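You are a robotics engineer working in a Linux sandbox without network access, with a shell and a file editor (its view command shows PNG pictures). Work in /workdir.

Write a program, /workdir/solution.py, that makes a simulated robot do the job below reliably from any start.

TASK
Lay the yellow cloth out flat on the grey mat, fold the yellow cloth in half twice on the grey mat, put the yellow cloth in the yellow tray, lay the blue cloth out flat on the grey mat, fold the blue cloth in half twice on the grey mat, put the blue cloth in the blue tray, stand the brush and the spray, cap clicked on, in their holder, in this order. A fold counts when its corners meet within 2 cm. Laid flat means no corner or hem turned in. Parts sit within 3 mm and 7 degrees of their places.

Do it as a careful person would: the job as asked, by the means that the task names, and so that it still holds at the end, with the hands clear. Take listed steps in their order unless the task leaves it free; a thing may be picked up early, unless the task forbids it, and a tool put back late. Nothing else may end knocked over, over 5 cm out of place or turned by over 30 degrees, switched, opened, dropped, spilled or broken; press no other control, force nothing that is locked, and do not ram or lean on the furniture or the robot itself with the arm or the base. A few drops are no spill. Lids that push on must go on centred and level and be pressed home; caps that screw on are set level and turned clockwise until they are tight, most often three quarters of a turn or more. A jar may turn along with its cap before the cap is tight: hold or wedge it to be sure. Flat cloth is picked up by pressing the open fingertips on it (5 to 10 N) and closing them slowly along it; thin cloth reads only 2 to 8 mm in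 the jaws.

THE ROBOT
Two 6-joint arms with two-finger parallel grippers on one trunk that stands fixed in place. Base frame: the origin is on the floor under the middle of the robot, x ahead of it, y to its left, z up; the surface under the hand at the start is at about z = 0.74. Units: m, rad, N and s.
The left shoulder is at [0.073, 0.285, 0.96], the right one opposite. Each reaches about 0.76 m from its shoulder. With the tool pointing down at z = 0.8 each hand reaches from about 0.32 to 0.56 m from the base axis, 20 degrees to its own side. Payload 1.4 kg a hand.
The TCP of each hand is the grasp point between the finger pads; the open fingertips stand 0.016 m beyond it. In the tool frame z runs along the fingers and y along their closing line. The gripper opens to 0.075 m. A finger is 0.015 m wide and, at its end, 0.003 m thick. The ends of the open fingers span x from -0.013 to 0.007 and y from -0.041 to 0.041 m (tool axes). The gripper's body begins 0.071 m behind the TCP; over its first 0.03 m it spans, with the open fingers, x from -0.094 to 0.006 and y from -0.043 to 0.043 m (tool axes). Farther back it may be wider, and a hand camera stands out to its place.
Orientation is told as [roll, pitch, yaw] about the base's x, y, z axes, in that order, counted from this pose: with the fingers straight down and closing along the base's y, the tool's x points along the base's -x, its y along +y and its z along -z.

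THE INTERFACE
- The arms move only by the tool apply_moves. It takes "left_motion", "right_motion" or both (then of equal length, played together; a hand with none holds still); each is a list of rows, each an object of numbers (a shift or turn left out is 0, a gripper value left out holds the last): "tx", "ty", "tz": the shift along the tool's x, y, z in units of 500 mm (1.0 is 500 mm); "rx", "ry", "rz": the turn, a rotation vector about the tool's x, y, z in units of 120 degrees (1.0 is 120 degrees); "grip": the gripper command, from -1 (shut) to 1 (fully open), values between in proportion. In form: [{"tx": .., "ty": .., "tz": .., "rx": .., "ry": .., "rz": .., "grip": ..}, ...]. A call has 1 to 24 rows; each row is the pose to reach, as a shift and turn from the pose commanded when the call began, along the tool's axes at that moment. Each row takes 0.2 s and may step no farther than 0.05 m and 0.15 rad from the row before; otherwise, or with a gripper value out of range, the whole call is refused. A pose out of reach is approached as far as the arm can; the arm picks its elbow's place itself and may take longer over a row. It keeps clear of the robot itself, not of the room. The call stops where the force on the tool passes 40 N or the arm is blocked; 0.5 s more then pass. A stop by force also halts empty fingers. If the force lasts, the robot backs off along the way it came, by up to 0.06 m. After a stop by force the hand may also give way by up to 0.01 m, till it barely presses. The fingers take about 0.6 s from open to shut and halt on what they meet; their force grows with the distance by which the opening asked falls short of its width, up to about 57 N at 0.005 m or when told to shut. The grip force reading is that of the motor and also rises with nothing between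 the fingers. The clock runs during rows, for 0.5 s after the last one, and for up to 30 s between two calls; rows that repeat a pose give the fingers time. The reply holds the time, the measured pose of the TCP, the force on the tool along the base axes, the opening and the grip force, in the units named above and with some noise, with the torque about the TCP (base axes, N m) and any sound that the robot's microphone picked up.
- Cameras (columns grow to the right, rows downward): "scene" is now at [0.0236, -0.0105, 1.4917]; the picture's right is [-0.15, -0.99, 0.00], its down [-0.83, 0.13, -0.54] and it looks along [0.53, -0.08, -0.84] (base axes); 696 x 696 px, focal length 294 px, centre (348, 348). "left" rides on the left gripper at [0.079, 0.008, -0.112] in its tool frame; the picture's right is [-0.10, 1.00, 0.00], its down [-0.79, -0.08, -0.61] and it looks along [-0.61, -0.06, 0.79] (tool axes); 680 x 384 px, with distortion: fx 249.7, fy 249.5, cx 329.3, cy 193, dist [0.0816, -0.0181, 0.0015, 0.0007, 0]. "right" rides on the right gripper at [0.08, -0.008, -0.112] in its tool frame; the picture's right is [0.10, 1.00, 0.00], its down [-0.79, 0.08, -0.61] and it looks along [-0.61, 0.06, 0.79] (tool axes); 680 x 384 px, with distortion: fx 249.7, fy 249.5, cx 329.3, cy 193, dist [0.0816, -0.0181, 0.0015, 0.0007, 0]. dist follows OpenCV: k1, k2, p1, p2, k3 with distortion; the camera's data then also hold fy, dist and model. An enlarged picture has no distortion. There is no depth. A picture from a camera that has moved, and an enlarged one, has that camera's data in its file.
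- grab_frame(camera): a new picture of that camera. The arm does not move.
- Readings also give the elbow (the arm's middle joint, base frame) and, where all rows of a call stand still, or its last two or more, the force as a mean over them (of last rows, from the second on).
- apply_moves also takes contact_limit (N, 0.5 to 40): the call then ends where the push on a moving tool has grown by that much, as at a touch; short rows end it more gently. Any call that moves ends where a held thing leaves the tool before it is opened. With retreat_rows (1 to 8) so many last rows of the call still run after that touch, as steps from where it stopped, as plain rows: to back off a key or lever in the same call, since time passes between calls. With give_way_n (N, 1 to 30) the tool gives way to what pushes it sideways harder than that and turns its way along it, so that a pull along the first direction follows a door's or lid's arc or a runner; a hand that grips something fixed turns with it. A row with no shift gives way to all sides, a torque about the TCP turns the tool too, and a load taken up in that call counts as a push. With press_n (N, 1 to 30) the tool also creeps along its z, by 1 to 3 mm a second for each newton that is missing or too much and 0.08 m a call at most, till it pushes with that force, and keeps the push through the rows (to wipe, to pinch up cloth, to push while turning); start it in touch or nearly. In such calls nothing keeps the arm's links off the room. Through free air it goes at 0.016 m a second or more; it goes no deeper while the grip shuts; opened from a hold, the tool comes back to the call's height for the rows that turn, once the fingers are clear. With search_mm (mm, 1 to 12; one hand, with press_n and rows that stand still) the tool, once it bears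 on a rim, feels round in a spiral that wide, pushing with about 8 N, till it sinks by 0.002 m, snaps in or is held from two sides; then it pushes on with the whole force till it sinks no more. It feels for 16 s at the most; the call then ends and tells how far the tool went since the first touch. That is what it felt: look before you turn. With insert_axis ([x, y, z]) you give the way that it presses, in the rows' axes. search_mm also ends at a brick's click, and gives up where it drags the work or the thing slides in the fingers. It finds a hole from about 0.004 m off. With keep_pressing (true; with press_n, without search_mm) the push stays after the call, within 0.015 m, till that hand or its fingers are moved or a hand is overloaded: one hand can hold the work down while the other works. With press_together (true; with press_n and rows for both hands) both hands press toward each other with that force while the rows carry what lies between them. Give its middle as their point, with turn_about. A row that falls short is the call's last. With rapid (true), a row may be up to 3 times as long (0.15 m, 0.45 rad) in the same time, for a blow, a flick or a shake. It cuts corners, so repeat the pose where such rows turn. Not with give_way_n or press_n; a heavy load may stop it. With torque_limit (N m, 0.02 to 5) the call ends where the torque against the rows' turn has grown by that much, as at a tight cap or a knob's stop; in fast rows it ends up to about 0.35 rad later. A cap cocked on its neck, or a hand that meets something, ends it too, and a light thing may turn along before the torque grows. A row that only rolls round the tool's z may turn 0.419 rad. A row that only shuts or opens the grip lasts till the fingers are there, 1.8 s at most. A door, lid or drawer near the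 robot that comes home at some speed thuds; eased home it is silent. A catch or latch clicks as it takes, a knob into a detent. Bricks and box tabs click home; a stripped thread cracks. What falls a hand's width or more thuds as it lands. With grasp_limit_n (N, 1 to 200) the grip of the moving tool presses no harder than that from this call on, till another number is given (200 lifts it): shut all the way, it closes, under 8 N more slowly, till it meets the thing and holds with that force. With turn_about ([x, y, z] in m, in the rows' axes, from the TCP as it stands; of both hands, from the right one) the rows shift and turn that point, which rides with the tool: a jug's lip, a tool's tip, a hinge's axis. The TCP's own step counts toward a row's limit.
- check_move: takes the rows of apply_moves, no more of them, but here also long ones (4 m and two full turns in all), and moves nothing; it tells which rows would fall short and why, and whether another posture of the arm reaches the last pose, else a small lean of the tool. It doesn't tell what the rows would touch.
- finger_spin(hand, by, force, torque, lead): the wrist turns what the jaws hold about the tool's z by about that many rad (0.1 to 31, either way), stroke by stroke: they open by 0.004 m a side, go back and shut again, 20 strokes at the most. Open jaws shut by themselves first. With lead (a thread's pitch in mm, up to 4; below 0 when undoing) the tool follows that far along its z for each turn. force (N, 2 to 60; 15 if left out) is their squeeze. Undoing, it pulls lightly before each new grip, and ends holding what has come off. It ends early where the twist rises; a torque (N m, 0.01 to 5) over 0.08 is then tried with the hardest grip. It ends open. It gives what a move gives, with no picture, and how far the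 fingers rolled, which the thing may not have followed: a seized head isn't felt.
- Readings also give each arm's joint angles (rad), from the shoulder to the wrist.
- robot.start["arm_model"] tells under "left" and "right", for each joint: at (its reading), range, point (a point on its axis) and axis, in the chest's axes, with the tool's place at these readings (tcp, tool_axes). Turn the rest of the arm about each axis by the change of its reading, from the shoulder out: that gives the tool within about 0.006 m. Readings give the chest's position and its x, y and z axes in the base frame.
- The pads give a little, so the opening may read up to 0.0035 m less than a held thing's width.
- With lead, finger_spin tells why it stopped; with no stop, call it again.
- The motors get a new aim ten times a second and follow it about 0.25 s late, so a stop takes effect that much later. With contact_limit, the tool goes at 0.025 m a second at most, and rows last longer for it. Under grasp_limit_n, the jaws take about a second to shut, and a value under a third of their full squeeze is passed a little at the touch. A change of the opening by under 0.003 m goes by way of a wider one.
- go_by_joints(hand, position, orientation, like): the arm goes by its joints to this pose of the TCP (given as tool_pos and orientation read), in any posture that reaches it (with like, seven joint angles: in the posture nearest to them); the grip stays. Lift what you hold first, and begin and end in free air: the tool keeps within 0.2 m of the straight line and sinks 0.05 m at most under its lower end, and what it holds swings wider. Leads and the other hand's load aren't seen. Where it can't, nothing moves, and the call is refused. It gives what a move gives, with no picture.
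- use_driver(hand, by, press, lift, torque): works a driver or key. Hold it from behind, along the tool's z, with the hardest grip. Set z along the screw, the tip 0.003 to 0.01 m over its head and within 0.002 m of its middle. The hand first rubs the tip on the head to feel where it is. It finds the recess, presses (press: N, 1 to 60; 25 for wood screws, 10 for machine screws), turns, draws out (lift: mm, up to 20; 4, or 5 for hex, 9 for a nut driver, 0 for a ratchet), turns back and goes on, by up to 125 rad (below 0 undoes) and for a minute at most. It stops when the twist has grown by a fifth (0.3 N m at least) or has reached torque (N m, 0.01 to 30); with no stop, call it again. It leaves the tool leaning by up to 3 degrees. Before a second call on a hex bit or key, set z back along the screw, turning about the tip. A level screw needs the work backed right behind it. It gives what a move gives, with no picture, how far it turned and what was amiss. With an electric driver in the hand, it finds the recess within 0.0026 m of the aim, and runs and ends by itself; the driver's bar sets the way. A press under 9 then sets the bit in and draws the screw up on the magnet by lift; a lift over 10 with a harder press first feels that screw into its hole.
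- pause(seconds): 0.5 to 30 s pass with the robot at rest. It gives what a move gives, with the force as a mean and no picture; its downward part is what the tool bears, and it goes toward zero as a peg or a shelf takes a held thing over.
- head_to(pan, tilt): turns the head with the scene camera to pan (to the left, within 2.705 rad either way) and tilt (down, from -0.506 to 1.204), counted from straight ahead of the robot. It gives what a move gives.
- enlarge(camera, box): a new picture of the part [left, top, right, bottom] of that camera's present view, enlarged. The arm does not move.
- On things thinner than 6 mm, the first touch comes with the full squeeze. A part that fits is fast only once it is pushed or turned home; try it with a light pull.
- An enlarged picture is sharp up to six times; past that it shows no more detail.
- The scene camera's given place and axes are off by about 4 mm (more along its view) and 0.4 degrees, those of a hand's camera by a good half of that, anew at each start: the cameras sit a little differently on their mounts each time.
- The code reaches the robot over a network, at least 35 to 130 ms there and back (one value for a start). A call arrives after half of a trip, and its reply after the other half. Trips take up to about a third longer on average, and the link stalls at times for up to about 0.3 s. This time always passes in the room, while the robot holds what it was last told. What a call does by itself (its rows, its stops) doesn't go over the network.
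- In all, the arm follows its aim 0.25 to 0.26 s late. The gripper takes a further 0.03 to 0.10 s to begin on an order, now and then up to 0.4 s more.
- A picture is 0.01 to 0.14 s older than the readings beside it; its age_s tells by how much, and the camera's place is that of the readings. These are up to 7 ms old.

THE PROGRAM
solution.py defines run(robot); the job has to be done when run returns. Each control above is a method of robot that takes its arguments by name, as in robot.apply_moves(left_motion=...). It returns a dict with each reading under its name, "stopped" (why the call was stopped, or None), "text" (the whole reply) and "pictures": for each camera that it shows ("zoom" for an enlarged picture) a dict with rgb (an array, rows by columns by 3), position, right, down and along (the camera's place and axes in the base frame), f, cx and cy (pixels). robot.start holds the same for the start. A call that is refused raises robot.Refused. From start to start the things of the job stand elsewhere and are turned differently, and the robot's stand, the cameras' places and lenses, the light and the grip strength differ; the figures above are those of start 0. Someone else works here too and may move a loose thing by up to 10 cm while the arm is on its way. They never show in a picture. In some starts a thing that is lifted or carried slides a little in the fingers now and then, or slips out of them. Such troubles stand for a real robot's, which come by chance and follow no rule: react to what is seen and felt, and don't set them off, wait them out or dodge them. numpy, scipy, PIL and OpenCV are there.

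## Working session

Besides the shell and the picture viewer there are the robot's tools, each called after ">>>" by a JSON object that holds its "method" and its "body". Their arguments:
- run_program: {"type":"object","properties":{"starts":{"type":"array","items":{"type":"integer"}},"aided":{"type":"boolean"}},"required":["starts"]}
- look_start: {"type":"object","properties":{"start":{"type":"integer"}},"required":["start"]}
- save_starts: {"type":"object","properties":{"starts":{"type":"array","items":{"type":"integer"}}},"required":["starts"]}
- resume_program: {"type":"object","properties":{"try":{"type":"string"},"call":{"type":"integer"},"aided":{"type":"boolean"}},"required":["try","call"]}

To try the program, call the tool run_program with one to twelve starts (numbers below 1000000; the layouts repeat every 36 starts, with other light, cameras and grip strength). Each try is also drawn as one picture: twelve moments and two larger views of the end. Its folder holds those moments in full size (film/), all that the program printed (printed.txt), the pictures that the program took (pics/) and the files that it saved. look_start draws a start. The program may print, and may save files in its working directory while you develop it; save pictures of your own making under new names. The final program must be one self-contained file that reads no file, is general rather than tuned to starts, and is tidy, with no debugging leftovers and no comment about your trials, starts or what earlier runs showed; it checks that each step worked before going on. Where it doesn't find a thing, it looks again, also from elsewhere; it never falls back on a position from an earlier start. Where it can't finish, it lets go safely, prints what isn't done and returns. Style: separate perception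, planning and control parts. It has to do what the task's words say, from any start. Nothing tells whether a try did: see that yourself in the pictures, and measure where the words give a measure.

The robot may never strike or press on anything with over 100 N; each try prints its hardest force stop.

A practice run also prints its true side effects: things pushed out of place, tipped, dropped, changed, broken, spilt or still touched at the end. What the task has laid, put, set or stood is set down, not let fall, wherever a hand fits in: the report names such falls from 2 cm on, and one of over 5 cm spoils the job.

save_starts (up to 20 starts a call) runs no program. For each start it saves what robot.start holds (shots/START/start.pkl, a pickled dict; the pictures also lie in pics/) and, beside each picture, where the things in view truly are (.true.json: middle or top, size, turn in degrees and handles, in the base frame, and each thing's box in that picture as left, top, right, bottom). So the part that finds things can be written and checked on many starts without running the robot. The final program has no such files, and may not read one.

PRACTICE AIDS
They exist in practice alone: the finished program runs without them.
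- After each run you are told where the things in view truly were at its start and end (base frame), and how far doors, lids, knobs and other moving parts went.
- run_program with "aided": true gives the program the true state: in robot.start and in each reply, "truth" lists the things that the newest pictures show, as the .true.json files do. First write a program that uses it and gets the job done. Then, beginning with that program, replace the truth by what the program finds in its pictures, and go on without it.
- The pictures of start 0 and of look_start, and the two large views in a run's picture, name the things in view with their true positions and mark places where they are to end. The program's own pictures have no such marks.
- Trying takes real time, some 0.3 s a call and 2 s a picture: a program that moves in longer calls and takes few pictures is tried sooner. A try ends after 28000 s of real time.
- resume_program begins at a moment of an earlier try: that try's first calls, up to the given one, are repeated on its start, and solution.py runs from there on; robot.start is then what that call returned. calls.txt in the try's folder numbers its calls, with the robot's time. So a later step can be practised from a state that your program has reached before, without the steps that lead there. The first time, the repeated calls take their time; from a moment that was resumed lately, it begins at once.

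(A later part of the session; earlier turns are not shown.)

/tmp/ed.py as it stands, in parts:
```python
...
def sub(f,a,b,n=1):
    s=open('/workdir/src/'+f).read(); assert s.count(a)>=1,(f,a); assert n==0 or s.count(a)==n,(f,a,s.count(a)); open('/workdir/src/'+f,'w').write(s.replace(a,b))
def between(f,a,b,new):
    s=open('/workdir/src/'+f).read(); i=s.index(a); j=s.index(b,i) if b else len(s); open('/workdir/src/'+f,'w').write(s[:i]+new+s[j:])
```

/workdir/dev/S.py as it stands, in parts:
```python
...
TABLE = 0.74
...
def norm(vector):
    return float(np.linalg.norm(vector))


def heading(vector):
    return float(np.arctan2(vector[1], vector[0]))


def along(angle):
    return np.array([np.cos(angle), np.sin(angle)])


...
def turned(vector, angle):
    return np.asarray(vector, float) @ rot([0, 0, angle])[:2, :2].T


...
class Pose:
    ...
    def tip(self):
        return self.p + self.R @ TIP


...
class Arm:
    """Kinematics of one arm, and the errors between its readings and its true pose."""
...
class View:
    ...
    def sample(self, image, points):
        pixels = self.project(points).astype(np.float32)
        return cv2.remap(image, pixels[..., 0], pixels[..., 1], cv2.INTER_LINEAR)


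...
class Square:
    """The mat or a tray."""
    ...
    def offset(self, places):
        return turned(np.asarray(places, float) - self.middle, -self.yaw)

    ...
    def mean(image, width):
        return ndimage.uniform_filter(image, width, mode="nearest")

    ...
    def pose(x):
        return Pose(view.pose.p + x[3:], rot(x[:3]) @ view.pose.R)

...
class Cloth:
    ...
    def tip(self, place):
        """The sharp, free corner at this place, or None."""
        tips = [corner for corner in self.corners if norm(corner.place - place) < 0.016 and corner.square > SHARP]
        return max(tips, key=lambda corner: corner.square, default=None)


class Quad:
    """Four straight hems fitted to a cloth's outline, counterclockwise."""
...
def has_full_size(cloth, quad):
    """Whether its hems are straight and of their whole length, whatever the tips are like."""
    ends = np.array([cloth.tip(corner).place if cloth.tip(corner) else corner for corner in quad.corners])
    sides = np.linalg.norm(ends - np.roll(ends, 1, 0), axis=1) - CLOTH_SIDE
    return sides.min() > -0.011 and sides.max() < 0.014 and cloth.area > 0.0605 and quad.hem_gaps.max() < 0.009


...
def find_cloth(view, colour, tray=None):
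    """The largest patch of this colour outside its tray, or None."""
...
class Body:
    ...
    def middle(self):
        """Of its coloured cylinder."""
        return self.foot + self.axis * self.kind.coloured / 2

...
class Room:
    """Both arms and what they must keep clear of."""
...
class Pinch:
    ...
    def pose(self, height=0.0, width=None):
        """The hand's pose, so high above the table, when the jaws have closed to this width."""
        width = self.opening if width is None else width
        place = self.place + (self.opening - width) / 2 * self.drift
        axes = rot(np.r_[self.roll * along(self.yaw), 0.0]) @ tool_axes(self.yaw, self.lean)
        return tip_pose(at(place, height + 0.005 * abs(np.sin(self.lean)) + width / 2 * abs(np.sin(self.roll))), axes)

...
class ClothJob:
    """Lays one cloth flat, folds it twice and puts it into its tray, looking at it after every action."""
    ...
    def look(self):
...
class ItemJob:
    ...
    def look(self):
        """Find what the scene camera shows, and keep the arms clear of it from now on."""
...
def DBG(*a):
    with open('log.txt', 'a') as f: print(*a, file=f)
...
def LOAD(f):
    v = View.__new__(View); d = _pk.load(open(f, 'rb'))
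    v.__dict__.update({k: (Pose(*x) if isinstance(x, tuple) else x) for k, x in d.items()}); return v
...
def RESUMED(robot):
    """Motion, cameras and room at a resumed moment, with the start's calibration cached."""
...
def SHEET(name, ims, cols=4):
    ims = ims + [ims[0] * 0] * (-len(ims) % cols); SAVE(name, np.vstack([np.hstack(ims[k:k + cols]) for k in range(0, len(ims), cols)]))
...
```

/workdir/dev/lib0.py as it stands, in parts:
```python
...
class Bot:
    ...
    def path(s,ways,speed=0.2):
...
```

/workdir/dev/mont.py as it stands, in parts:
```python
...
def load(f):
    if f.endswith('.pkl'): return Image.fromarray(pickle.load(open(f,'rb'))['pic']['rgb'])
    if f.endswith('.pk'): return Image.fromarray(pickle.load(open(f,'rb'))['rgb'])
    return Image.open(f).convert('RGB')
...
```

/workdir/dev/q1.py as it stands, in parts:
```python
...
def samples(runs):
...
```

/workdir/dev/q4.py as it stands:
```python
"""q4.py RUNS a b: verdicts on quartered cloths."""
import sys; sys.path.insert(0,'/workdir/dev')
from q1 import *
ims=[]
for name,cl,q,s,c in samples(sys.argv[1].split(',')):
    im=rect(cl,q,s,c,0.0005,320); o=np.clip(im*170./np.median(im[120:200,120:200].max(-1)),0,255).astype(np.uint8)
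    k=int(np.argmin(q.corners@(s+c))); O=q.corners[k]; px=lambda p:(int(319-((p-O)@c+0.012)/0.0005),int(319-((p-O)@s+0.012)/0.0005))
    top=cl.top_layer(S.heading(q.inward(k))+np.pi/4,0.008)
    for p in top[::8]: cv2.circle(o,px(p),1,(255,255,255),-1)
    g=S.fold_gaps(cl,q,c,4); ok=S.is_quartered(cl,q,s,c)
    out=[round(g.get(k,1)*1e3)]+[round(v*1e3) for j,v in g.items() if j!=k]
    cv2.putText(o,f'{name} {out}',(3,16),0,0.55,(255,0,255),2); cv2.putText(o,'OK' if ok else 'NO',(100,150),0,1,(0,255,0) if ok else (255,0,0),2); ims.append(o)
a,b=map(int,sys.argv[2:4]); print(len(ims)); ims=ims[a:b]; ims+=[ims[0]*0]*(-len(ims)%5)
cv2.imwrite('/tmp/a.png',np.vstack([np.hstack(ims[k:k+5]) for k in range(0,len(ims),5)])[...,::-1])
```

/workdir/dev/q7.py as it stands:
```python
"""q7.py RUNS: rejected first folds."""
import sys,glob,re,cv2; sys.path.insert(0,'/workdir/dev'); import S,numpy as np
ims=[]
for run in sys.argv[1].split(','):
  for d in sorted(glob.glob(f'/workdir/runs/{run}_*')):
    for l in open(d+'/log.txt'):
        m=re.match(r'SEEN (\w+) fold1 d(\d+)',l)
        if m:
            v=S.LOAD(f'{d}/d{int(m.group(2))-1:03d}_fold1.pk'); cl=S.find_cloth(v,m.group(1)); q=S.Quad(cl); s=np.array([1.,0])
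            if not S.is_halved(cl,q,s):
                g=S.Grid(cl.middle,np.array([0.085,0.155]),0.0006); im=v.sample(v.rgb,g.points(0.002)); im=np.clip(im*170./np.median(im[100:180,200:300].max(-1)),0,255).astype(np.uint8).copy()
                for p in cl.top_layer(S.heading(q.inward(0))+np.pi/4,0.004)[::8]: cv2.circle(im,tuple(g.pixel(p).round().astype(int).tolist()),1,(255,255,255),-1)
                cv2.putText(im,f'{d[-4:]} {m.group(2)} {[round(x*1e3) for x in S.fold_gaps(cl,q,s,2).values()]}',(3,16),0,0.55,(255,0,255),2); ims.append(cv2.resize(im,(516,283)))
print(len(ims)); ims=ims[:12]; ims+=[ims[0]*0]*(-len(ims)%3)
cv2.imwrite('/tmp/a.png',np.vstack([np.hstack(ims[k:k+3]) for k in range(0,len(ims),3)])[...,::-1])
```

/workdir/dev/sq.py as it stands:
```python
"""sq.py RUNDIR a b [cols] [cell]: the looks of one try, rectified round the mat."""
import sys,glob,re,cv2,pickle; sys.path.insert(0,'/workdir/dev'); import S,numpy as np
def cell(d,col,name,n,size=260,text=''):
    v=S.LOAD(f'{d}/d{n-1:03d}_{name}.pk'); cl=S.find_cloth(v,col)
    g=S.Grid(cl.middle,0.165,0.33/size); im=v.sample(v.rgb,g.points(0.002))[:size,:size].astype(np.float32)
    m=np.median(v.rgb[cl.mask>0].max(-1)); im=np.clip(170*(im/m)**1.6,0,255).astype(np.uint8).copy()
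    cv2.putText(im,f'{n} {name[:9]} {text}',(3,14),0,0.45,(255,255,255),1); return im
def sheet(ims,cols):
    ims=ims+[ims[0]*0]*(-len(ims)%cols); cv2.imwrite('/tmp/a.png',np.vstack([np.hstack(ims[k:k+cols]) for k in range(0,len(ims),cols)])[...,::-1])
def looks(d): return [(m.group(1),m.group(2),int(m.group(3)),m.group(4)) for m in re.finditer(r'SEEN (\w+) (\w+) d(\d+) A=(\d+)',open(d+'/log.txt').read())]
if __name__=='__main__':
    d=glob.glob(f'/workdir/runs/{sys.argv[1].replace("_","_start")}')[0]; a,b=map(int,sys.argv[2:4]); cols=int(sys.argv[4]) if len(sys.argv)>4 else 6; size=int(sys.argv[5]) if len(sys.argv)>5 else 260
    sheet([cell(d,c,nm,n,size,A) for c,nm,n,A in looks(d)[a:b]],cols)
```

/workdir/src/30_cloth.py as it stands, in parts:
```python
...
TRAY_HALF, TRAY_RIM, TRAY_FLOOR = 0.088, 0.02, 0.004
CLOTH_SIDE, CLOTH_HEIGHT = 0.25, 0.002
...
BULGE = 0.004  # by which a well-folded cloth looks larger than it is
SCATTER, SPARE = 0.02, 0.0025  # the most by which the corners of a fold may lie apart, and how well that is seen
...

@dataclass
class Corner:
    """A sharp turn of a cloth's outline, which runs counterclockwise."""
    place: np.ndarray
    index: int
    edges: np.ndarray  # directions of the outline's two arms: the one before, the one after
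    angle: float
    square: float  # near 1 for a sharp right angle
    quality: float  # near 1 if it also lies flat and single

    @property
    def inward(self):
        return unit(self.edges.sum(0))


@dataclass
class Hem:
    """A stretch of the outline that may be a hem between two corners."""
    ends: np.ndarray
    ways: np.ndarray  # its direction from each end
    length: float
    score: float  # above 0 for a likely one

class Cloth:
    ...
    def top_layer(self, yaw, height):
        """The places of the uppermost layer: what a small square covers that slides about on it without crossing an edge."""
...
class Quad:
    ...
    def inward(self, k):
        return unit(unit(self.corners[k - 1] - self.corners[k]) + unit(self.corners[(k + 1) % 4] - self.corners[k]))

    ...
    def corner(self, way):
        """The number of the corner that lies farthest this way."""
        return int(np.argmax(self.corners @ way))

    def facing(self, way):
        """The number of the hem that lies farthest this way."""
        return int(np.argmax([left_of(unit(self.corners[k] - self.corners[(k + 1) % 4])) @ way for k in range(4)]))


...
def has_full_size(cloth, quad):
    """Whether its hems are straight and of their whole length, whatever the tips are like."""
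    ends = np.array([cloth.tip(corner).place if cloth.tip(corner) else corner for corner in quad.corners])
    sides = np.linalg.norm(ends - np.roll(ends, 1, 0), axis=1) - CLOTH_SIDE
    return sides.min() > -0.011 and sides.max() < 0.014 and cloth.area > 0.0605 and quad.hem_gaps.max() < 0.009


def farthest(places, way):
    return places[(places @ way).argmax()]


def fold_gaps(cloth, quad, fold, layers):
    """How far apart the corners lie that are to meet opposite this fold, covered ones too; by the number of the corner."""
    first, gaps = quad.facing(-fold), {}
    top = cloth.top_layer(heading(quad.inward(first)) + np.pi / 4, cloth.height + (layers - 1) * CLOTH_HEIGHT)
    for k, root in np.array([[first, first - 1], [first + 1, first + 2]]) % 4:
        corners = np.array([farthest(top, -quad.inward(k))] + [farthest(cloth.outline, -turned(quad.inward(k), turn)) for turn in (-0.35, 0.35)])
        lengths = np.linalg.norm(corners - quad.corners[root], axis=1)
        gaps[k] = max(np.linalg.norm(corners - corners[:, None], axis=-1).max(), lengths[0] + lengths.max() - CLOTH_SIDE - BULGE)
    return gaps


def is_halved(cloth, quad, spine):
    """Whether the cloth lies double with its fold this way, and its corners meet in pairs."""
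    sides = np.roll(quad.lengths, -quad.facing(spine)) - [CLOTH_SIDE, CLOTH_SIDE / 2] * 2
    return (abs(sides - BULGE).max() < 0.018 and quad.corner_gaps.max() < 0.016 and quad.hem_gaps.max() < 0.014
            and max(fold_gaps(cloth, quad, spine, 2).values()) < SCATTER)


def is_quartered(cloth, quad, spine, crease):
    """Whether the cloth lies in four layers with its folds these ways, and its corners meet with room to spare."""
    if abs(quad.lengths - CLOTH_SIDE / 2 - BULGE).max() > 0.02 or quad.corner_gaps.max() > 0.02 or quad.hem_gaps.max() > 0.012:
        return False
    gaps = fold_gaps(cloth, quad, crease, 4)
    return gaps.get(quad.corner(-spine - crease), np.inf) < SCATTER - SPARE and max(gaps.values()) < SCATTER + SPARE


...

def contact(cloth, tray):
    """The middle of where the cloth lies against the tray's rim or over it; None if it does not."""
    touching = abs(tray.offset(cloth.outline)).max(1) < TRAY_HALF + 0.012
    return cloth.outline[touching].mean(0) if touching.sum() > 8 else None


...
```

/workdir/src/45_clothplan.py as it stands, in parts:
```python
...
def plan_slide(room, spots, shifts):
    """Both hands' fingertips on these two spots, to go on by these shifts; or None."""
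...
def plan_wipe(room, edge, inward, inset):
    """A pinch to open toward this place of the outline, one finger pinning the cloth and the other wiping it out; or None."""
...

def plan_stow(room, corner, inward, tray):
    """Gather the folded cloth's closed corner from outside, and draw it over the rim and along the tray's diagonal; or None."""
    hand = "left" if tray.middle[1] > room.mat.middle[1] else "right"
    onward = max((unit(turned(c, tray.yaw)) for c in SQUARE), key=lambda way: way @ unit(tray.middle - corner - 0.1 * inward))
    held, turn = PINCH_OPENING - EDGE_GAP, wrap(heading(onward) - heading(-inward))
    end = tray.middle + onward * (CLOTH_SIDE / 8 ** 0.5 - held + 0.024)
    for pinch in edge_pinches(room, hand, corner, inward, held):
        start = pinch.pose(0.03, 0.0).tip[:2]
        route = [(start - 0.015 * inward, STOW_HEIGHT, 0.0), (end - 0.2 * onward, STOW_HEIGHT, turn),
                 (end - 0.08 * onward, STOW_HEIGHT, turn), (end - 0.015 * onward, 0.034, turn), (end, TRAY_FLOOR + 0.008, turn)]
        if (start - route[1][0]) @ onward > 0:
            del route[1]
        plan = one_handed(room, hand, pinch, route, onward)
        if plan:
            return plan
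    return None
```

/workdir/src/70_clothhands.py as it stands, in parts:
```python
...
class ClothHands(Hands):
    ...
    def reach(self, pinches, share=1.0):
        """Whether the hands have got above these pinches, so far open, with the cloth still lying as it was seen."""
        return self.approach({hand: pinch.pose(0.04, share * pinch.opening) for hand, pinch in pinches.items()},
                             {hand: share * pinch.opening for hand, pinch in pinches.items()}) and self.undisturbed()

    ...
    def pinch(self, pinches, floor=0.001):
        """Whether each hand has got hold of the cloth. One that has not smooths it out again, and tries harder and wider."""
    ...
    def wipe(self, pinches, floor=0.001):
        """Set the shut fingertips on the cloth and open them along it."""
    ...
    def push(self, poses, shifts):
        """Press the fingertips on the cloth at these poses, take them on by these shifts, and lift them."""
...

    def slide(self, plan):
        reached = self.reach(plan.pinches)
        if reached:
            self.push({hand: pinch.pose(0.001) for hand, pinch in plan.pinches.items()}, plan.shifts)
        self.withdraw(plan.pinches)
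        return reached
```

View /tmp/a.png

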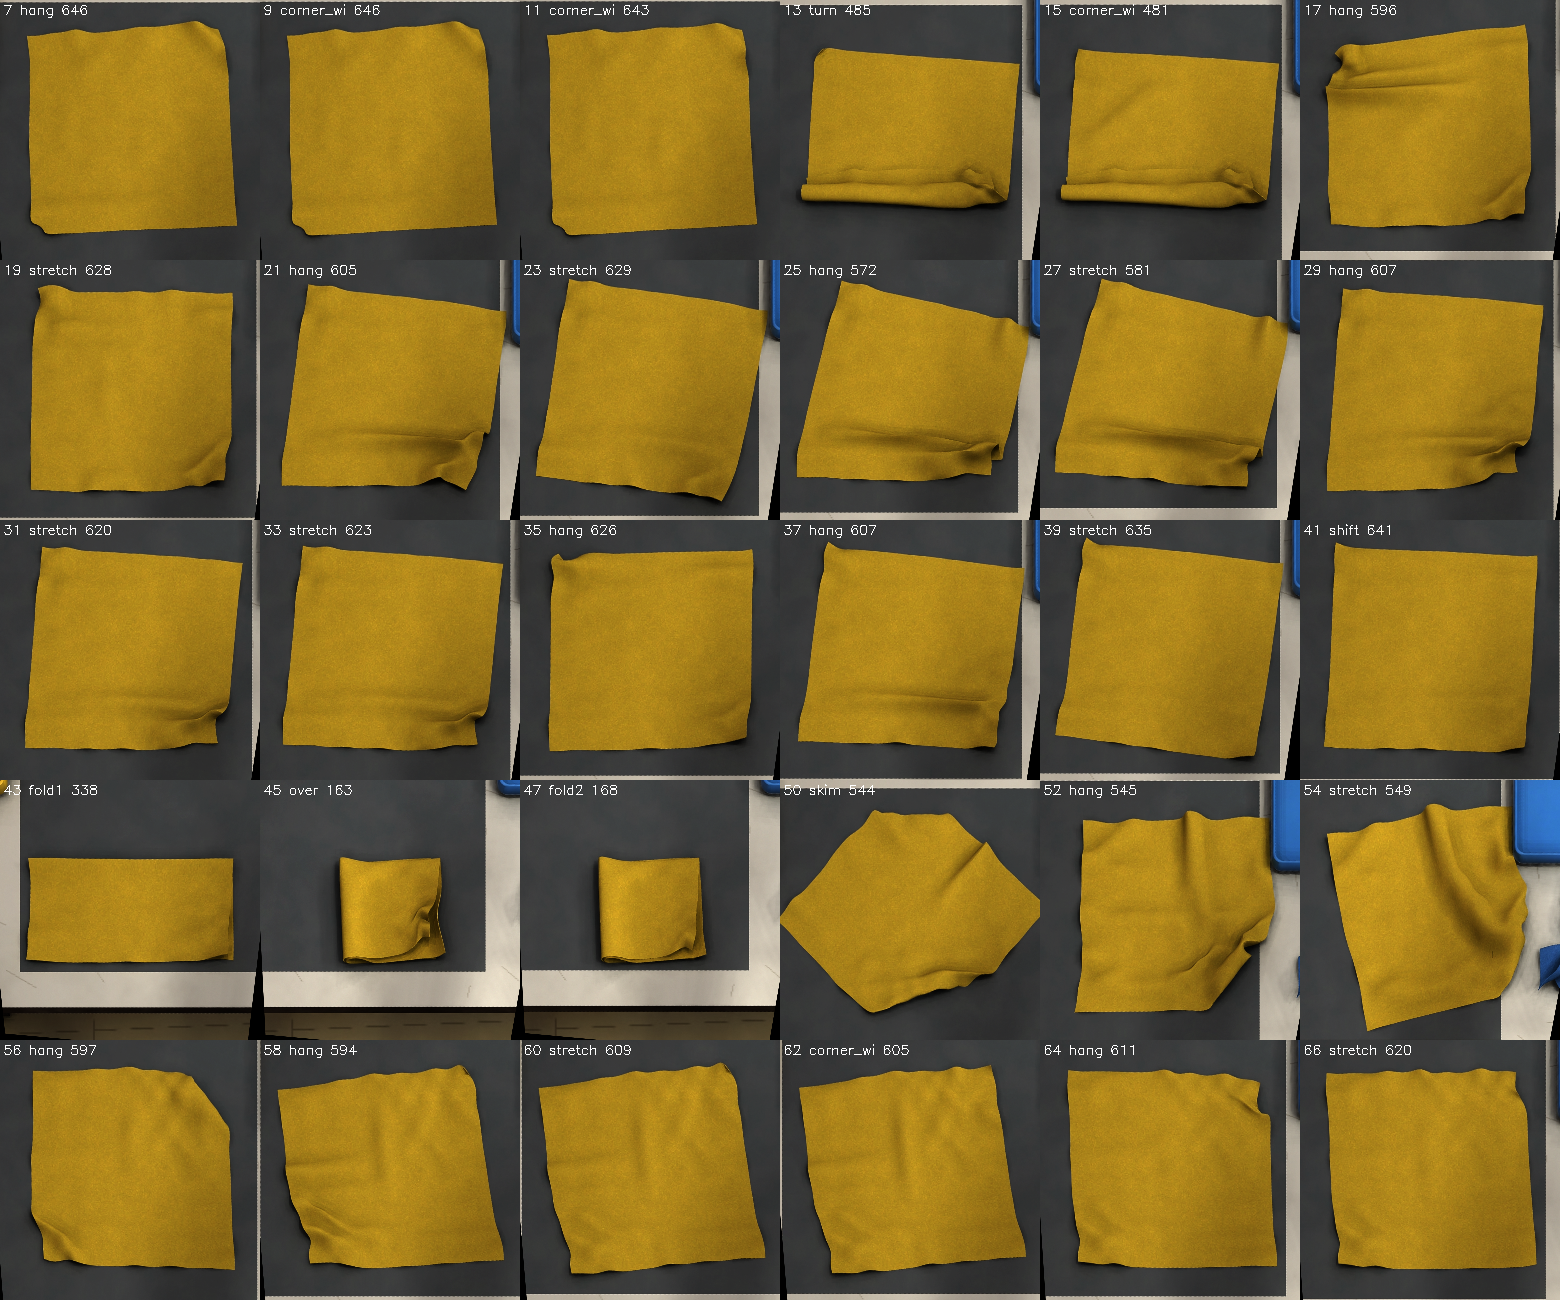

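```bash
cd /workdir && cat > /tmp/t4.py <<'EOF'
import sys; sys.path.insert(0,'/workdir/dev')
from sq import *
ims=[];n=0;N=0
for d in sorted(glob.glob('/workdir/runs/074_*')+glob.glob('/workdir/runs/068_*')):
  for c,nm,k,A in looks(d):
    if int(A)<595: continue
    v=S.LOAD(f'{d}/d{k-1:03d}_{nm}.pk'); cl=S.find_cloth(v,c); q=S.Quad(cl); N+=1
    tips=[cl.tip(x) for x in q.corners]
    if all(t or g<0.009 for t,g in zip(tips,q.corner_gaps)):
      n+=1
      if not S.has_full_size(cl,q):
        ends=np.array([t.place if t else x for t,x in zip(tips,q.corners)]); s=np.linalg.norm(ends-np.roll(ends,1,0),axis=1)*1e3
        ims.append(cell(d,c,nm,k,225,f'{A} {s.min():.0f} {s.max():.0f} {q.hem_gaps.max()*1e3:.0f}'))
print(N,n,len(ims)); sheet(ims[:42],7)
EOF
python3 /tmp/t4.py
```

```text
266 151 62
```

View /tmp/a.png

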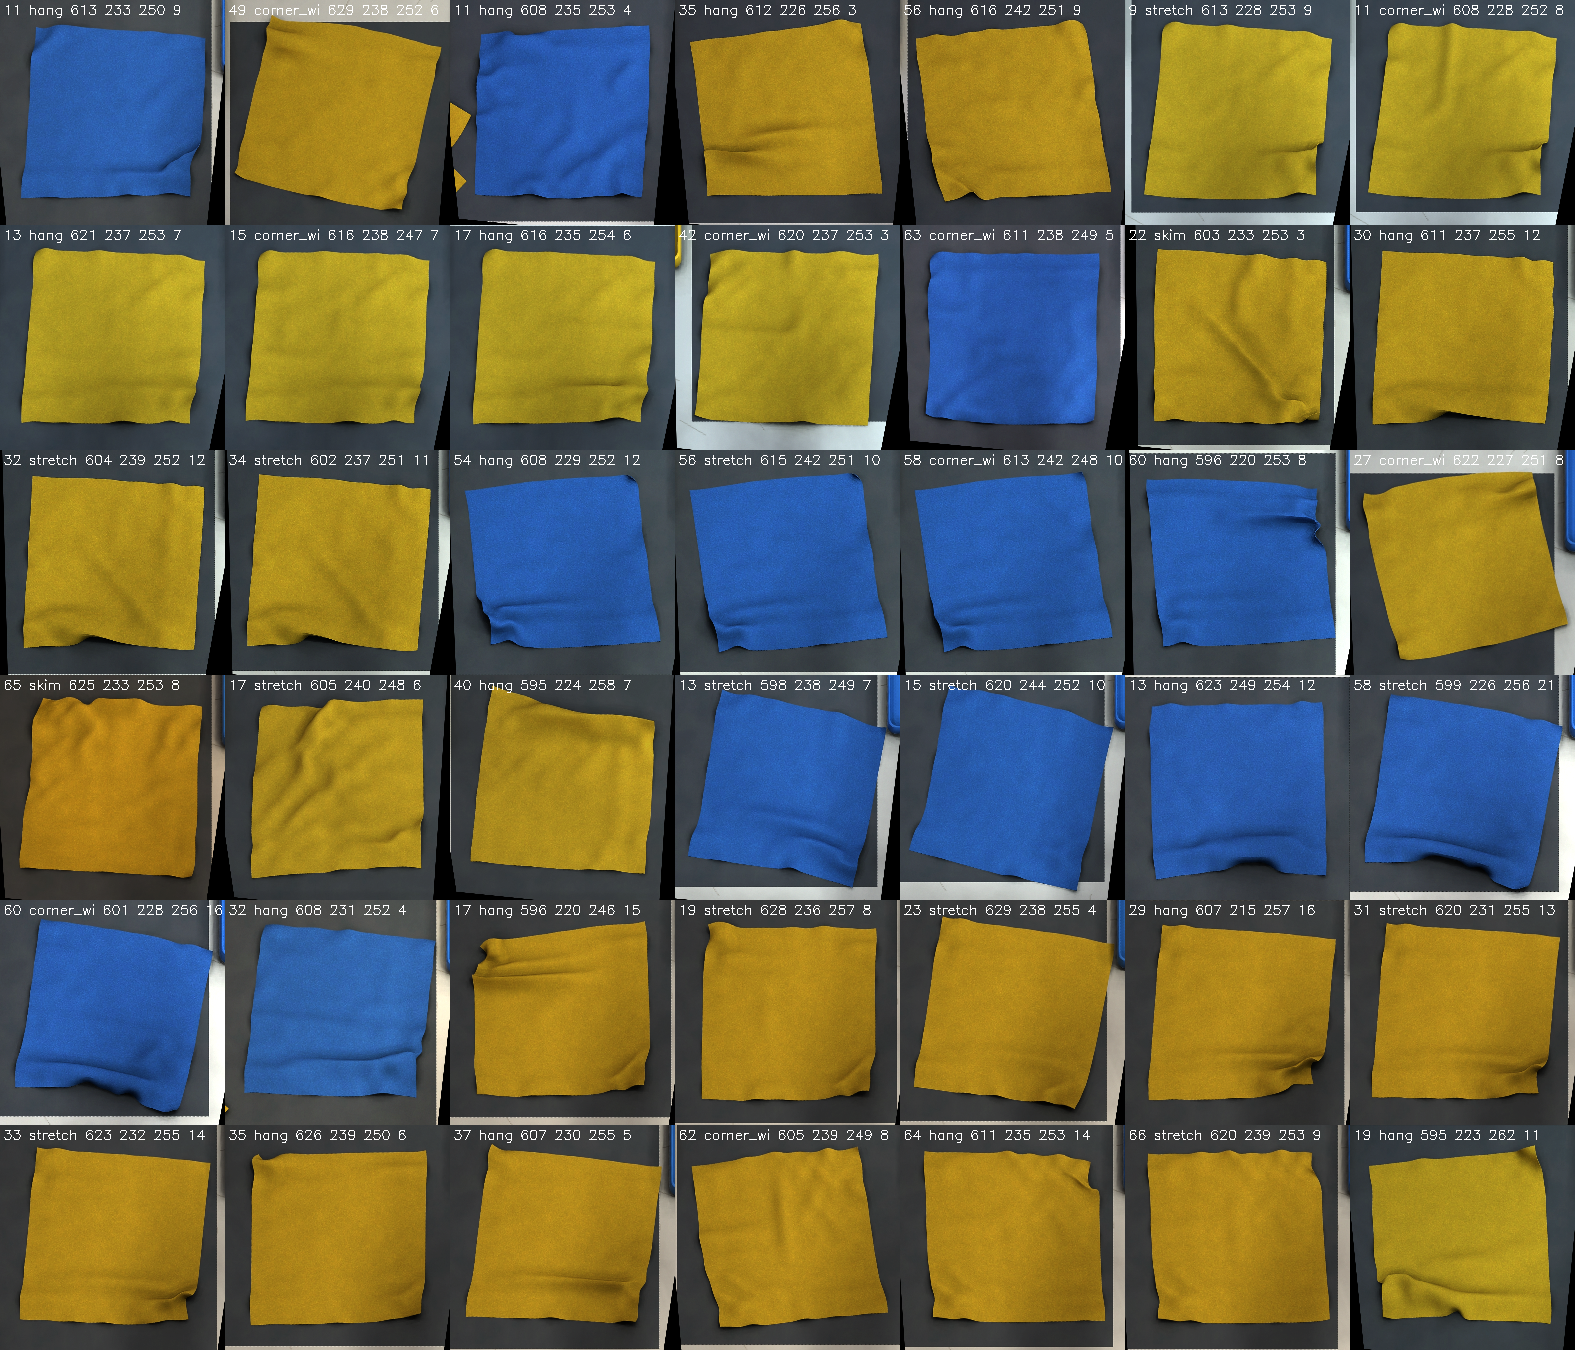

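```bash
cd /workdir && cat dev/e40.py; cat src/50_control.py; for s in 133 135 148 158 159 142 146; do grep -m1 "SEEN.* fold2" runs/074_start$s/log.txt | sed "s/.*\[#/$s #/"; done
```

```text
def DEV_HOOK(job): pass
def run(robot):
    try:
        no = int(_os.getcwd().split('start')[-1].split('_')[0])
        m, c, room = RESUMED(robot); ims = []
        job = ClothJob(m, c, room, *(('blue', -1) if no % 2 else ('yellow', 1))); job.look(); H = job.hands
        job.spine, job.crease = along(0.0), np.array([0.0, job.side])
        def shot():
            v = c.scene(job.tray.middle + [-0.06, -0.07 * job.side], 0.2); t = np.arange(400)[::-1] * 0.001 - 0.2; mid = job.tray.middle + [-0.06, -0.07 * job.side]
            ims.append(v.sample(v.rgb, np.dstack([mid[0] + t[:, None] + 0 * t, mid[1] + t + 0 * t[:, None], np.full((400, 400), TABLE + 0.01)])))
            ims.append(cv2.resize(c.whole('right' if no % 2 else 'left').rgb[::-1, 532:148:-1], (400, 400)))
        def carry(way, speed):
            for step in way: ClothHands.carry(H, [step], speed); shot()
        H.carry = carry
        job.stow(); shot()
        SHEET('steps', ims, 4)
    except Exception:
        import traceback; DBG(traceback.format_exc())

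# ----------------------------------------------------------------------------
# Control: moves, cameras and touches
# ----------------------------------------------------------------------------

ROW_TIME, MAX_ROWS = 0.2, 24
FREE_GRIP = 200.0  # the grasp limit that is none


def grip_value(opening):
    return float(np.clip(2 * opening / FULL_OPENING - 1, -1, 1))


class Motion:
    """Moves the hands between true poses, keeping track of what is commanded."""

    def __init__(self, robot):
        self.robot = robot
        self.reply = robot.start
        self.arms = {hand: Arm(hand) for hand in HANDS}
        self.command = {hand: self.reading(hand) for hand in HANDS}
        self.adrift = dict.fromkeys(HANDS, False)
        self.snaps = 0  # how many have been heard
        self.opening = {hand: FULL_OPENING if self.width(hand) > 0.07 else self.width(hand) for hand in HANDS}

    def call(self, name, **arguments):
        reply = getattr(self.robot, name)(**arguments)
        if "left_tool_pos" in reply:
            self.reply = reply
        self.snaps += bool(re.search("heard:.*(snap|click)", reply["text"]))
        return reply

    def reading(self, hand):
        turn = Rotation.from_euler("xyz", self.reply[hand + "_orientation"]).as_matrix()
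        return Pose(np.array(self.reply[hand + "_tool_pos"], float), turn @ POINTING_DOWN)

    def pose(self, hand):
        return self.arms[hand].true_pose(self.reading(hand))

    def width(self, hand):
        return self.reply[hand + "_gripper_width"]

    def squeeze(self, hand):
        return self.reply[hand + "_gripper_force"]

    def force(self, hand):
        return np.array(self.reply[hand + "_force"], float)

    def _rows(self, hand, steps):
        start, rows = self.command[hand], []
        for pose, opening in steps:
            shift = start.R.T @ (pose.p - start.p) / 0.5
            turn = rot_vector(start.R.T @ pose.R) / np.radians(120)
            values = map(float, (*shift, *turn, grip_value(opening)))
            rows.append(dict(zip(("tx", "ty", "tz", "rx", "ry", "rz", "grip"), values)))
        return rows

    def _short_rows(self, rows, scale):
        """The rows cut up so that none steps too far, each with the number of the row that it came from."""
        last, result = self.command, []
        for number, row in enumerate(rows):
            poses = {hand: self.arms[hand].within_reach(pose) for hand, (pose, _) in row.items()}
            count = 1 + int(max(max(norm(pose.p - last[hand].p) / 0.049, norm(rot_vector(last[hand].R.T @ pose.R)) / 0.147)
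                                for hand, pose in poses.items()) / scale)
            result += [(number, {hand: (last[hand].towards(pose, (k + 1) / count), row[hand][1]) for hand, pose in poses.items()})
                       for k in range(count)]
            last = poses
        return result

    def play(self, steps, persist=False, **options):
        """Run rows of (commanded pose, opening) per hand. Returns why they ended early, or None.

        With persist they go on after a row that falls short or in which the jaws come up empty.
        """
        rows = [{hand: way[min(k, len(way) - 1)] for hand, way in steps.items()} for k in range(max(map(len, steps.values())))]
        while rows:
            short = self._short_rows(rows, 3 if options.get("rapid") else 1)
            numbers, part = zip(*short[:MAX_ROWS])
            reply = self.call("apply_moves", **{hand + "_motion": self._rows(hand, [row[hand] for row in part])
                                                for hand in steps}, **options)
            cut = reply["stopped"] or " ".join(f"{key} {reply[key]}" for key in reply if "out of reach" in key)
            row = re.search(r"row (\d+)", cut)
            done = int(np.clip(int(row.group(1)), 1, len(part))) if row else len(part)
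            for hand in steps:
                self.command[hand], self.opening[hand] = part[done - 1][hand]
            for hand in HANDS:
                if reply["stopped"] or f"{hand} hand" in cut:
                    only_turned = not reply["stopped"] and all(float(way) < 0.002 for way in re.findall(r"short by ([\d.]+) m", cut) or [1])
                    self.command[hand] = Pose((self.command[hand] if only_turned else self.reading(hand)).p, self.reading(hand).R)
                    self.adrift[hand] |= not reply["stopped"]
            if cut and not (persist and ("out of reach" in cut or "left the tool" in cut)):
                return cut
            rows = rows[numbers[done - 1] + 1:] if cut else [row for _, row in short[MAX_ROWS:]]
        return None

    def resume_command(self, hand):
        """In free air, command the pose anew if a row has fallen short or the hand is far from it."""
        if self.adrift[hand] or norm(self.lead(hand).p) > 0.025:
            command = self.command[hand]
            angles = Rotation.from_matrix(command.R @ POINTING_DOWN).as_euler("xyz")
            try:
                self.call("go_by_joints", hand=hand, position=command.p.tolist(), orientation=angles.tolist(),
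                          like=list(self.reply[hand + "_joint angles"]))
                self.adrift[hand] = False
            except self.robot.Refused:
                pass

    def steps(self, ways, speed, openings=None, leads=None):
        """Rows through the true poses in ways, all hands passing theirs together."""
        rows = {hand: [] for hand in ways}
        last, passed = dict(self.command), {hand: self.reading(hand) for hand in ways}
        for poses in zip(*ways.values()):
            aims = {hand: self.arms[hand].reading_for(pose) for hand, pose in zip(ways, poses)}
            goal = {hand: aim.led(leads[hand]) if leads else self.arms[hand].overcoming(passed[hand], aim)
                    for hand, aim in aims.items()}
            passed = aims
            count = max(max(norm(goal[hand].p - last[hand].p) / (speed * ROW_TIME),
                            norm(rot_vector(last[hand].R.T @ goal[hand].R)) / 0.14) for hand in ways)
            count = max(1, int(np.ceil(count)))
            for hand in ways:
                opening = (openings or {}).get(hand, self.opening[hand])
                rows[hand] += [(last[hand].towards(goal[hand], (k + 1) / count), opening) for k in range(count)]
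            last.update(goal)
        return rows

    def move(self, ways, speed=0.22, openings=None, leads=None, **options):
        return self.play(self.steps(ways, speed, openings, leads), **options)

    def travel(self, ways, openings=None, **options):
        """Go through these true poses in free air, turning the joints evenly."""
        rows = {hand: [] for hand in ways}
        last = {hand: self.arms[hand].joints(self.command[hand]) for hand in ways}
        for poses in zip(*ways.values()):
            goal = {hand: self.arms[hand].joints(self.arms[hand].reading_for(pose)) for hand, pose in zip(ways, poses)}
            for count in itertools.count(1):
                part = {hand: [self.arms[hand].chain(q)[0] for q in np.linspace(last[hand], goal[hand], count + 1)]
                        for hand in ways}
                if all(norm(b.p - a.p) < 0.06 and norm(rot_vector(a.R.T @ b.R)) < 0.24
                       for way in part.values() for a, b in zip(way, way[1:])):
                    break
            for hand in ways:
                rows[hand] += [(pose, (openings or {}).get(hand, self.opening[hand])) for pose in part[hand][1:]]
            last = goal
        for hand, way in rows.items():
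            (end, opening), before = way.pop(), way[-1][0] if way else self.command[hand]
            way += [(before.towards(end, share), opening) for share in (0.55, 0.85, 1.0, 1.0)]
        return self.play(rows, rapid=True, **options)

    def lead(self, hand):
        """How far the command is ahead of the reading."""
        command, reading = self.command[hand], self.reading(hand)
        return Pose(command.p - reading.p, command.R @ reading.R.T)

    def press(self, poses, force):
        """From just above, press down at these true poses. Returns the leads that keep the push."""
        lags = {hand: self.lead(hand) for hand in poses}
        leads = {hand: lags[hand].led(self.arms[hand].give(pose, -force * UP)) for hand, pose in poses.items()}
        rows = self.steps({hand: [pose] for hand, pose in poses.items()}, 0.1, leads=lags)
        for hand, pose in poses.items():
            touch, opening = rows[hand][-1]
            push = self.arms[hand].reading_for(pose).led(leads[hand])
            rows[hand] += [(touch, opening), (push, opening)]
        self.play(rows)
        return leads

    def settle(self, goals, reach=0.0015, turn=0.006, tries=4):
        """Push the commands on until the hands, which trail them, stand at these true poses."""
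        goals = {hand: self.arms[hand].reading_for(pose) for hand, pose in goals.items()}
        for _ in range(tries):
            steps = {}
            for hand, goal in goals.items():
                arm, now = self.arms[hand], self.reading(hand)
                if norm(goal.tip - now.tip) > reach or norm(rot_vector(goal.R @ now.R.T)) > turn:
                    q, aimed = arm.joints(now), arm.joints(self.command[hand])
                    error = np.clip(arm.joints(goal) - q, -0.03, 0.03)
                    lead = np.sign(error) * np.clip(np.sign(error) * (aimed - q), 0.6 * arm.LAG, 3 * arm.LAG)
                    aim = arm.chain(np.where(abs(error) > min(0.0012, reach), q + error + lead, aimed))[0]
                    steps[hand] = [(aim, self.opening[hand])]
            if not steps:
                return None
            cut = self.play(steps)
            if cut:
                return cut
        return None

    def grip(self, openings, rows=1, **options):
        """Take the jaws to these openings evenly, with the hands standing still."""
        return self.play({hand: [(self.command[hand], self.opening[hand] + (goal - self.opening[hand]) * (k + 1) / rows)
                                 for k in range(rows)] for hand, goal in openings.items()}, **options)


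class Cameras:
    """Takes pictures and gives them their cameras' true poses."""

    def __init__(self, motion):
        self.motion = motion
        self.correction = Pose(np.zeros(3), np.eye(3))
        self.wide, self.head = {}, None

    def _take(self, camera, name, **arguments):
        reply = self.motion.call(name, camera=camera, **arguments)
        view = View(next(iter(reply["pictures"].values())))
        if camera == "scene":
            view.pose = Pose(view.told.p + self.correction.p, self.correction.R @ view.told.R)
        else:
            view.pose = self.motion.arms[camera].true_camera(self.motion.reading(camera), view.told)
        return view

    def whole(self, camera):
        self.wide[camera] = self._take(camera, "grab_frame")
        return self.wide[camera]

    def enlarged(self, camera, box):
        return self._take(camera, "enlarge", box=[int(round(v)) for v in box])

    def scene(self, places, border=0.0, height=0.0):
        """An enlarged scene picture that holds these places on the table."""
        wide = self.wide["scene"]
        corners = [at(place + border * corner, z) for place in np.atleast_2d(places)
                   for corner in SQUARE for z in (0.0, height)]
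        pixels = wide.project(corners)
        size = len(wide.rgb)
        half = float(np.clip(np.ptp(pixels, axis=0).max() / 2, size / 12, size / 2))
        middle = np.clip((pixels.min(0) + pixels.max(0)) / 2, half, size - half)
        return self.enlarged("scene", [*(middle - half), *(middle + half)])

    def glance(self, find):
        """Turn the head this way and that until find(view) gives something, and turn it back."""
        pan, tilt = self.head
        for more_pan, more_tilt in ((0.0, 0.0), (0.4, -0.1), (-0.4, -0.1)):
            self.motion.call("head_to", pan=pan + more_pan, tilt=tilt + more_tilt)
            found = find(self.enlarged("scene", [140, 140, 556, 556]))
            if found:
                break
        self.motion.call("head_to", pan=pan, tilt=tilt)
        return found

    def close_up(self, hand, points):
        """An enlarged picture from a hand that holds these points."""
        wide = self.whole(hand)
        pixels, size = wide.project(points), np.array(wide.rgb.shape[1::-1])
        half = size / 2 * np.clip((np.ptp(pixels, axis=0) / size).max(), 0.25, 0.7)
        middle = np.clip((pixels.min(0) + pixels.max(0)) / 2, half, size - half)
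        return self.enlarged(hand, [*(middle - half), *(middle + half)])


def by_hand(way):
    """A list of poses per hand, from a list of steps that each give every hand's pose."""
    return {hand: [step[hand] for step in way] for hand in way[0]}


class Hands:
    """Takes the hands between their parking places and the work."""

    def __init__(self, motion, cameras, room):
        self.motion, self.cameras, self.room = motion, cameras, room

    def approach(self, poses, openings=None):
        """Whether the hands got from their parking places to these poses."""
        via = self.room.way_in(poses)
        if via is None: DBG(' APPROACH no way')  #DEV
        if via is None or self.motion.travel(by_hand(via + [poses]), openings, persist=True):
            return False
        for hand in poses:
            self.motion.resume_command(hand)
        if any(norm(self.motion.pose(hand).tip - pose.tip) > 0.02 for hand, pose in poses.items()): DBG(' APPROACH off', [((self.motion.pose(hand).tip - pose.tip) * 1e3).round() for hand, pose in poses.items()])  #DEV
        return all(norm(self.motion.pose(hand).tip - pose.tip) < 0.035 for hand, pose in poses.items())

    def park(self, hands, rise=0.0):
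        motion, poses = self.motion, {hand: self.motion.pose(hand) for hand in hands}
        if rise:
            poses = {hand: self.room.raised(hand, pose, rise * UP) or pose.moved(rise * UP) for hand, pose in poses.items()}
            motion.move(by_hand([poses]), speed=0.15, persist=True)
        parked, via = {hand: parking_pose(hand) for hand in hands}, self.room.way_in(poses)
        if via is not None or len(hands) == 1:
            motion.travel(by_hand((via or []) + [parked]), persist=True)
            for hand in hands:
                motion.resume_command(hand)
        if len(hands) > 1:
            for hand in 2 * sorted(hands, key=lambda hand: not self.room.swing_is_free(poses, {**poses, hand: parked[hand]})):
                if not self.is_parked(hand):
                    self.park([hand])

    def is_parked(self, hand):
        return norm(self.motion.pose(hand).p - parking_pose(hand).p) < 0.05

    def stand_down(self):
        """Set down whatever a hand still holds, and park both."""
        for hand in HANDS:
            if self.motion.opening[hand] == 0:
                pose = self.motion.pose(hand)
                if self.motion.width(hand) > 0.0005:
                    self.motion.move({hand: [pose.moved((TABLE + 0.01 - pose.tip[2]) * UP)]}, speed=0.05, contact_limit=6)
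                self.motion.grip({hand: PINCH_OPENING})
            if not self.is_parked(hand):
                self.park([hand], 0.06)

133 #193 t=281.8 real=307]
135 #148 t=207.1 real=232]
148 #153 t=213.8 real=226]
158 #136 t=187.9 real=185]
159 #191 t=263.6 real=281]
142 #385 t=557.3 real=529]
146 #207 t=284.0 real=272]
```

```bash
cd /workdir && cat > /tmp/e.py <<'EOF'
import sys; sys.path.insert(0,'/workdir/dev')
from ed import *
sub('30_cloth.py','sides.min() > -0.011 and sides.max() < 0.014 and cloth.area > 0.0605 and quad.hem_gaps.max() < 0.009','sides.min() > -0.015 and sides.max() < 0.014 and cloth.area > 0.0607 and quad.hem_gaps.max() < 0.0095')
between('30_cloth.py','def fold_gaps(','def is_halved(','''@dataclass
class Pile:
    """The corners that a fold lays on one another."""
    top: np.ndarray  # the place of the uppermost
    shift: np.ndarray  # the way from there to the others
    gap: float  # how far apart they lie, covered ones too


def piles(cloth, quad, fold, layers):
    """The two piles opposite the fold that lies this way, by the number of their corner."""
    first, found = quad.facing(-fold), {}
    top = cloth.top_layer(heading(quad.inward(first)) + np.pi / 4, cloth.height + (layers - 1) * CLOTH_HEIGHT)
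    for k, root in np.array([[first, first - 1], [first + 1, first + 2]]) % 4:
        corners = np.array([farthest(top, -quad.inward(k))] + [farthest(cloth.outline, -turned(quad.inward(k), turn)) for turn in (-0.35, 0.35)])
        lengths = np.linalg.norm(corners - quad.corners[root], axis=1)
        covered = max(0.0, lengths[0] + lengths.max() - CLOTH_SIDE - BULGE)
        found[k] = Pile(corners[0], corners[1:].mean(0) - corners[0] + covered * fold,
                        max(covered, np.linalg.norm(corners - corners[:, None], axis=-1).max()))
    return found


''')
sub('30_cloth.py','max(fold_gaps(cloth, quad, spine, 2).values()) < SCATTER)','all(pile.gap < SCATTER for pile in piles(cloth, quad, spine, 2).values()))')
between('30_cloth.py','def is_quartered(','def contact(','''def has_quarter_size(quad, slack=0.0):
    return max(abs(quad.lengths - CLOTH_SIDE / 2 - BULGE).max(), quad.corner_gaps.max(), quad.hem_gaps.max() + 0.008) < SCATTER + slack


def is_quartered(cloth, quad, spine, crease):
    """Whether the cloth lies in four layers with its folds these ways, and its own corners meet with room to spare."""
    return has_quarter_size(quad) and all(pile.gap < SCATTER + (-SPARE if k == quad.corner(-spine - crease) else SPARE)
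                                          for k, pile in piles(cloth, quad, crease, 4).items())


def is_stowed(cloth, quad, spine, crease, tray):
    """Whether the cloth lies within the tray, still folded."""
    return (abs(tray.offset(cloth.outline)).max() < TRAY_HALF + 0.02 and 0.012 < cloth.area < 0.021
            and any(k == quad.corner(-spine - crease) and pile.gap < SCATTER + SPARE for k, pile in piles(cloth, quad, crease, 4).items()))


''')
sub('45_clothplan.py','''def plan_stow(''','''def plan_nudge(room, cloth, quad, crease):
    """Slide the corners of the twice-folded cloth's top layer onto those below; or None."""
    found = piles(cloth, quad, crease, 4)
    return plan_slide(room, [pile.top + 0.016 * quad.inward(k) + 0.004 * crease for k, pile in found.items()],
                      [pile.shift for pile in found.values()])


def plan_pile_wipe(room, cloth, quad, k):
    return plan_wipe(room, farthest(cloth.outline, -quad.inward(k)), quad.inward(k), 0.065)


def plan_stow(''')
sub('70_clothhands.py','''    def slide(self, plan):
        reached = self.reach(plan.pinches)
        if reached:
            self.push({hand: pinch.pose(0.001) for''','''    def slide(self, plan, floor=0.001):
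        reached = self.reach(plan.pinches)
        if reached:
            self.push({hand: pinch.pose(floor) for''')
EOF
python3 /tmp/e.py; cat dev/ed.py; cat > dev/e41.py <<'EOF'
def DEV_HOOK(job): pass
def QUARTER(job, label):
    cl, q, s, c = job.cloth, job.quad, job.spine, job.crease
    if not hasattr(job, 'O'): job.O = q.corners[q.corner(-s - c)]
    g = np.arange(340)[::-1] * 0.0005 - 0.022; P = job.O + g[:, None, None] * s + g[None, :, None] * c
    im = cl.view.sample(cl.view.rgb, np.dstack([P, np.full((340, 340), TABLE + 0.002)])); im = np.clip(im * 170. / np.median(im[120:200, 120:200].max(-1)), 0, 255).astype(np.uint8)
    cv2.putText(im, f'{label} {[round(p.gap * 1e3) for p in piles(cl, q, c, 4).values()]}', (3, 16), 0, 0.55, (255, 0, 255), 2); return im
def run(robot):
    try:
        no = int(_os.getcwd().split('start')[-1].split('_')[0])
        m, c, room = RESUMED(robot)
        job = ClothJob(m, c, room, *(('blue', -1) if no % 2 else ('yellow', 1))); job.look(); H = job.hands
        job.spine, job.crease = along(0.0), np.array([0.0, job.side]); ims = [QUARTER(job, f'{no}')]
        for what in ('nudge', 'wipe', 'nudge'):
            if what == 'nudge':
                plan = room.plan(plan_nudge, job.cloth, job.quad, job.crease)
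                if plan: H.slide(plan, 0.003)
            else:
                plan = room.plan(plan_pile_wipe, job.cloth, job.quad, job.quad.corner(-job.spine - job.crease))
                if plan: H.wipe(plan, 0.003)
            job.look(); ims.append(QUARTER(job, what if plan else 'none'))
        SHEET('steps', ims, 4)
    except Exception:
        import traceback; DBG(traceback.format_exc())
EOF
python3 build.py dev/e41.py; sed -i 's/g=S.fold_gaps(cl,q,c,4)/g={k:p.gap for k,p in S.piles(cl,q,c,4).items()}/' dev/q4.py; sed -i 's/round(x\*1e3) for x in S.fold_gaps/round(x.gap*1e3) for x in S.piles/' dev/q7.py
cat > /tmp/t5.py <<'EOF'
import sys,pickle; sys.path.insert(0,'/workdir/dev')
from q1 import *
for name,cl,q,s,c in samples(['074']):
    d=pickle.load(open(f'/workdir/runs/074_start{name[4:7]}/cal.pk','rb')); room=S.Room({h:S.Arm(h) for h in S.HANDS},S.Square(*d['mat']))
    p=room.plan(S.plan_nudge,cl,q,c); w=room.plan(S.plan_pile_wipe,cl,q,q.corner(-s-c))
    print(name,S.is_quartered(cl,q,s,c),cl.middle.round(2),p and [(h[0],round(x.lean,1),round(x.yaw,1),(p.shifts[h]*1e3).round().tolist()) for h,x in p.pinches.items()],w and [(h[0],round(x.lean,1)) for h,x in w.items()])
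EOF
python3 /tmp/t5.py | sed 's/np.float64//g'; for d in runs/074_start*; do cp $d/cal.pk cal/${d#runs/074_start}.pk; done
```

```text
import re
def sub(f,a,b,n=1):
    s=open('/workdir/src/'+f).read(); assert s.count(a)>=1,(f,a); assert n==0 or s.count(a)==n,(f,a,s.count(a)); open('/workdir/src/'+f,'w').write(s.replace(a,b))
def between(f,a,b,new):
    s=open('/workdir/src/'+f).read(); i=s.index(a); j=s.index(b,i) if b else len(s); open('/workdir/src/'+f,'w').write(s[:i]+new+s[j:])
074_133 d021 False [0.44 0.12] None [('r', (0.5))]
074_133 d074 True [0.44 0.1 ] None [('r', (0.4))]
074_135 d015 False [0.43 0.18] None [('l', (0.1))]
074_135 d040 True [0.43 0.19] None [('l', (0.1))]
074_135 d070 False [0.45 0.07] None [('l', (0.1))]
074_138 d023 True [ 0.43 -0.08] None [('l', (0.3))]
074_138 d043 True [0.43 0.12] None [('r', (0.4))]
074_139 d015 True [0.42 0.21] None [('l', (0.1))]
074_139 d053 True [0.41 0.12] None [('l', (0.1))]
074_142 d047 False [0.39 0.01] None [('l', (0.1))]
074_146 d062 False [0.42 0.04] None [('l', (0.1))]
074_148 d019 False [ 0.44 -0.13] None [('l', (0.5))]
074_148 d032 True [ 0.44 -0.13] None [('l', (0.5))]
074_148 d062 False [0.43 0.06] None [('r', (0.3))]
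074_154 d019 True [0.44 0.1 ] None [('l', (0.1))]
074_154 d047 True [0.43 0.2 ] None [('l', (0.1))]
074_154 d073 False [0.43 0.21] None [('l', (0.1))]
074_158 d017 False [ 0.44 -0.14] None [('r', (0.1))]
074_158 d074 True [ 0.43 -0.14] None [('l', (0.5))]
074_159 d021 False [0.44 0.2 ] None [('l', (0.1))]
074_159 d044 False [0.44 0.2 ] None [('l', (0.1))]
074_159 d069 False [0.45 0.21] None [('l', (0.1))]
```

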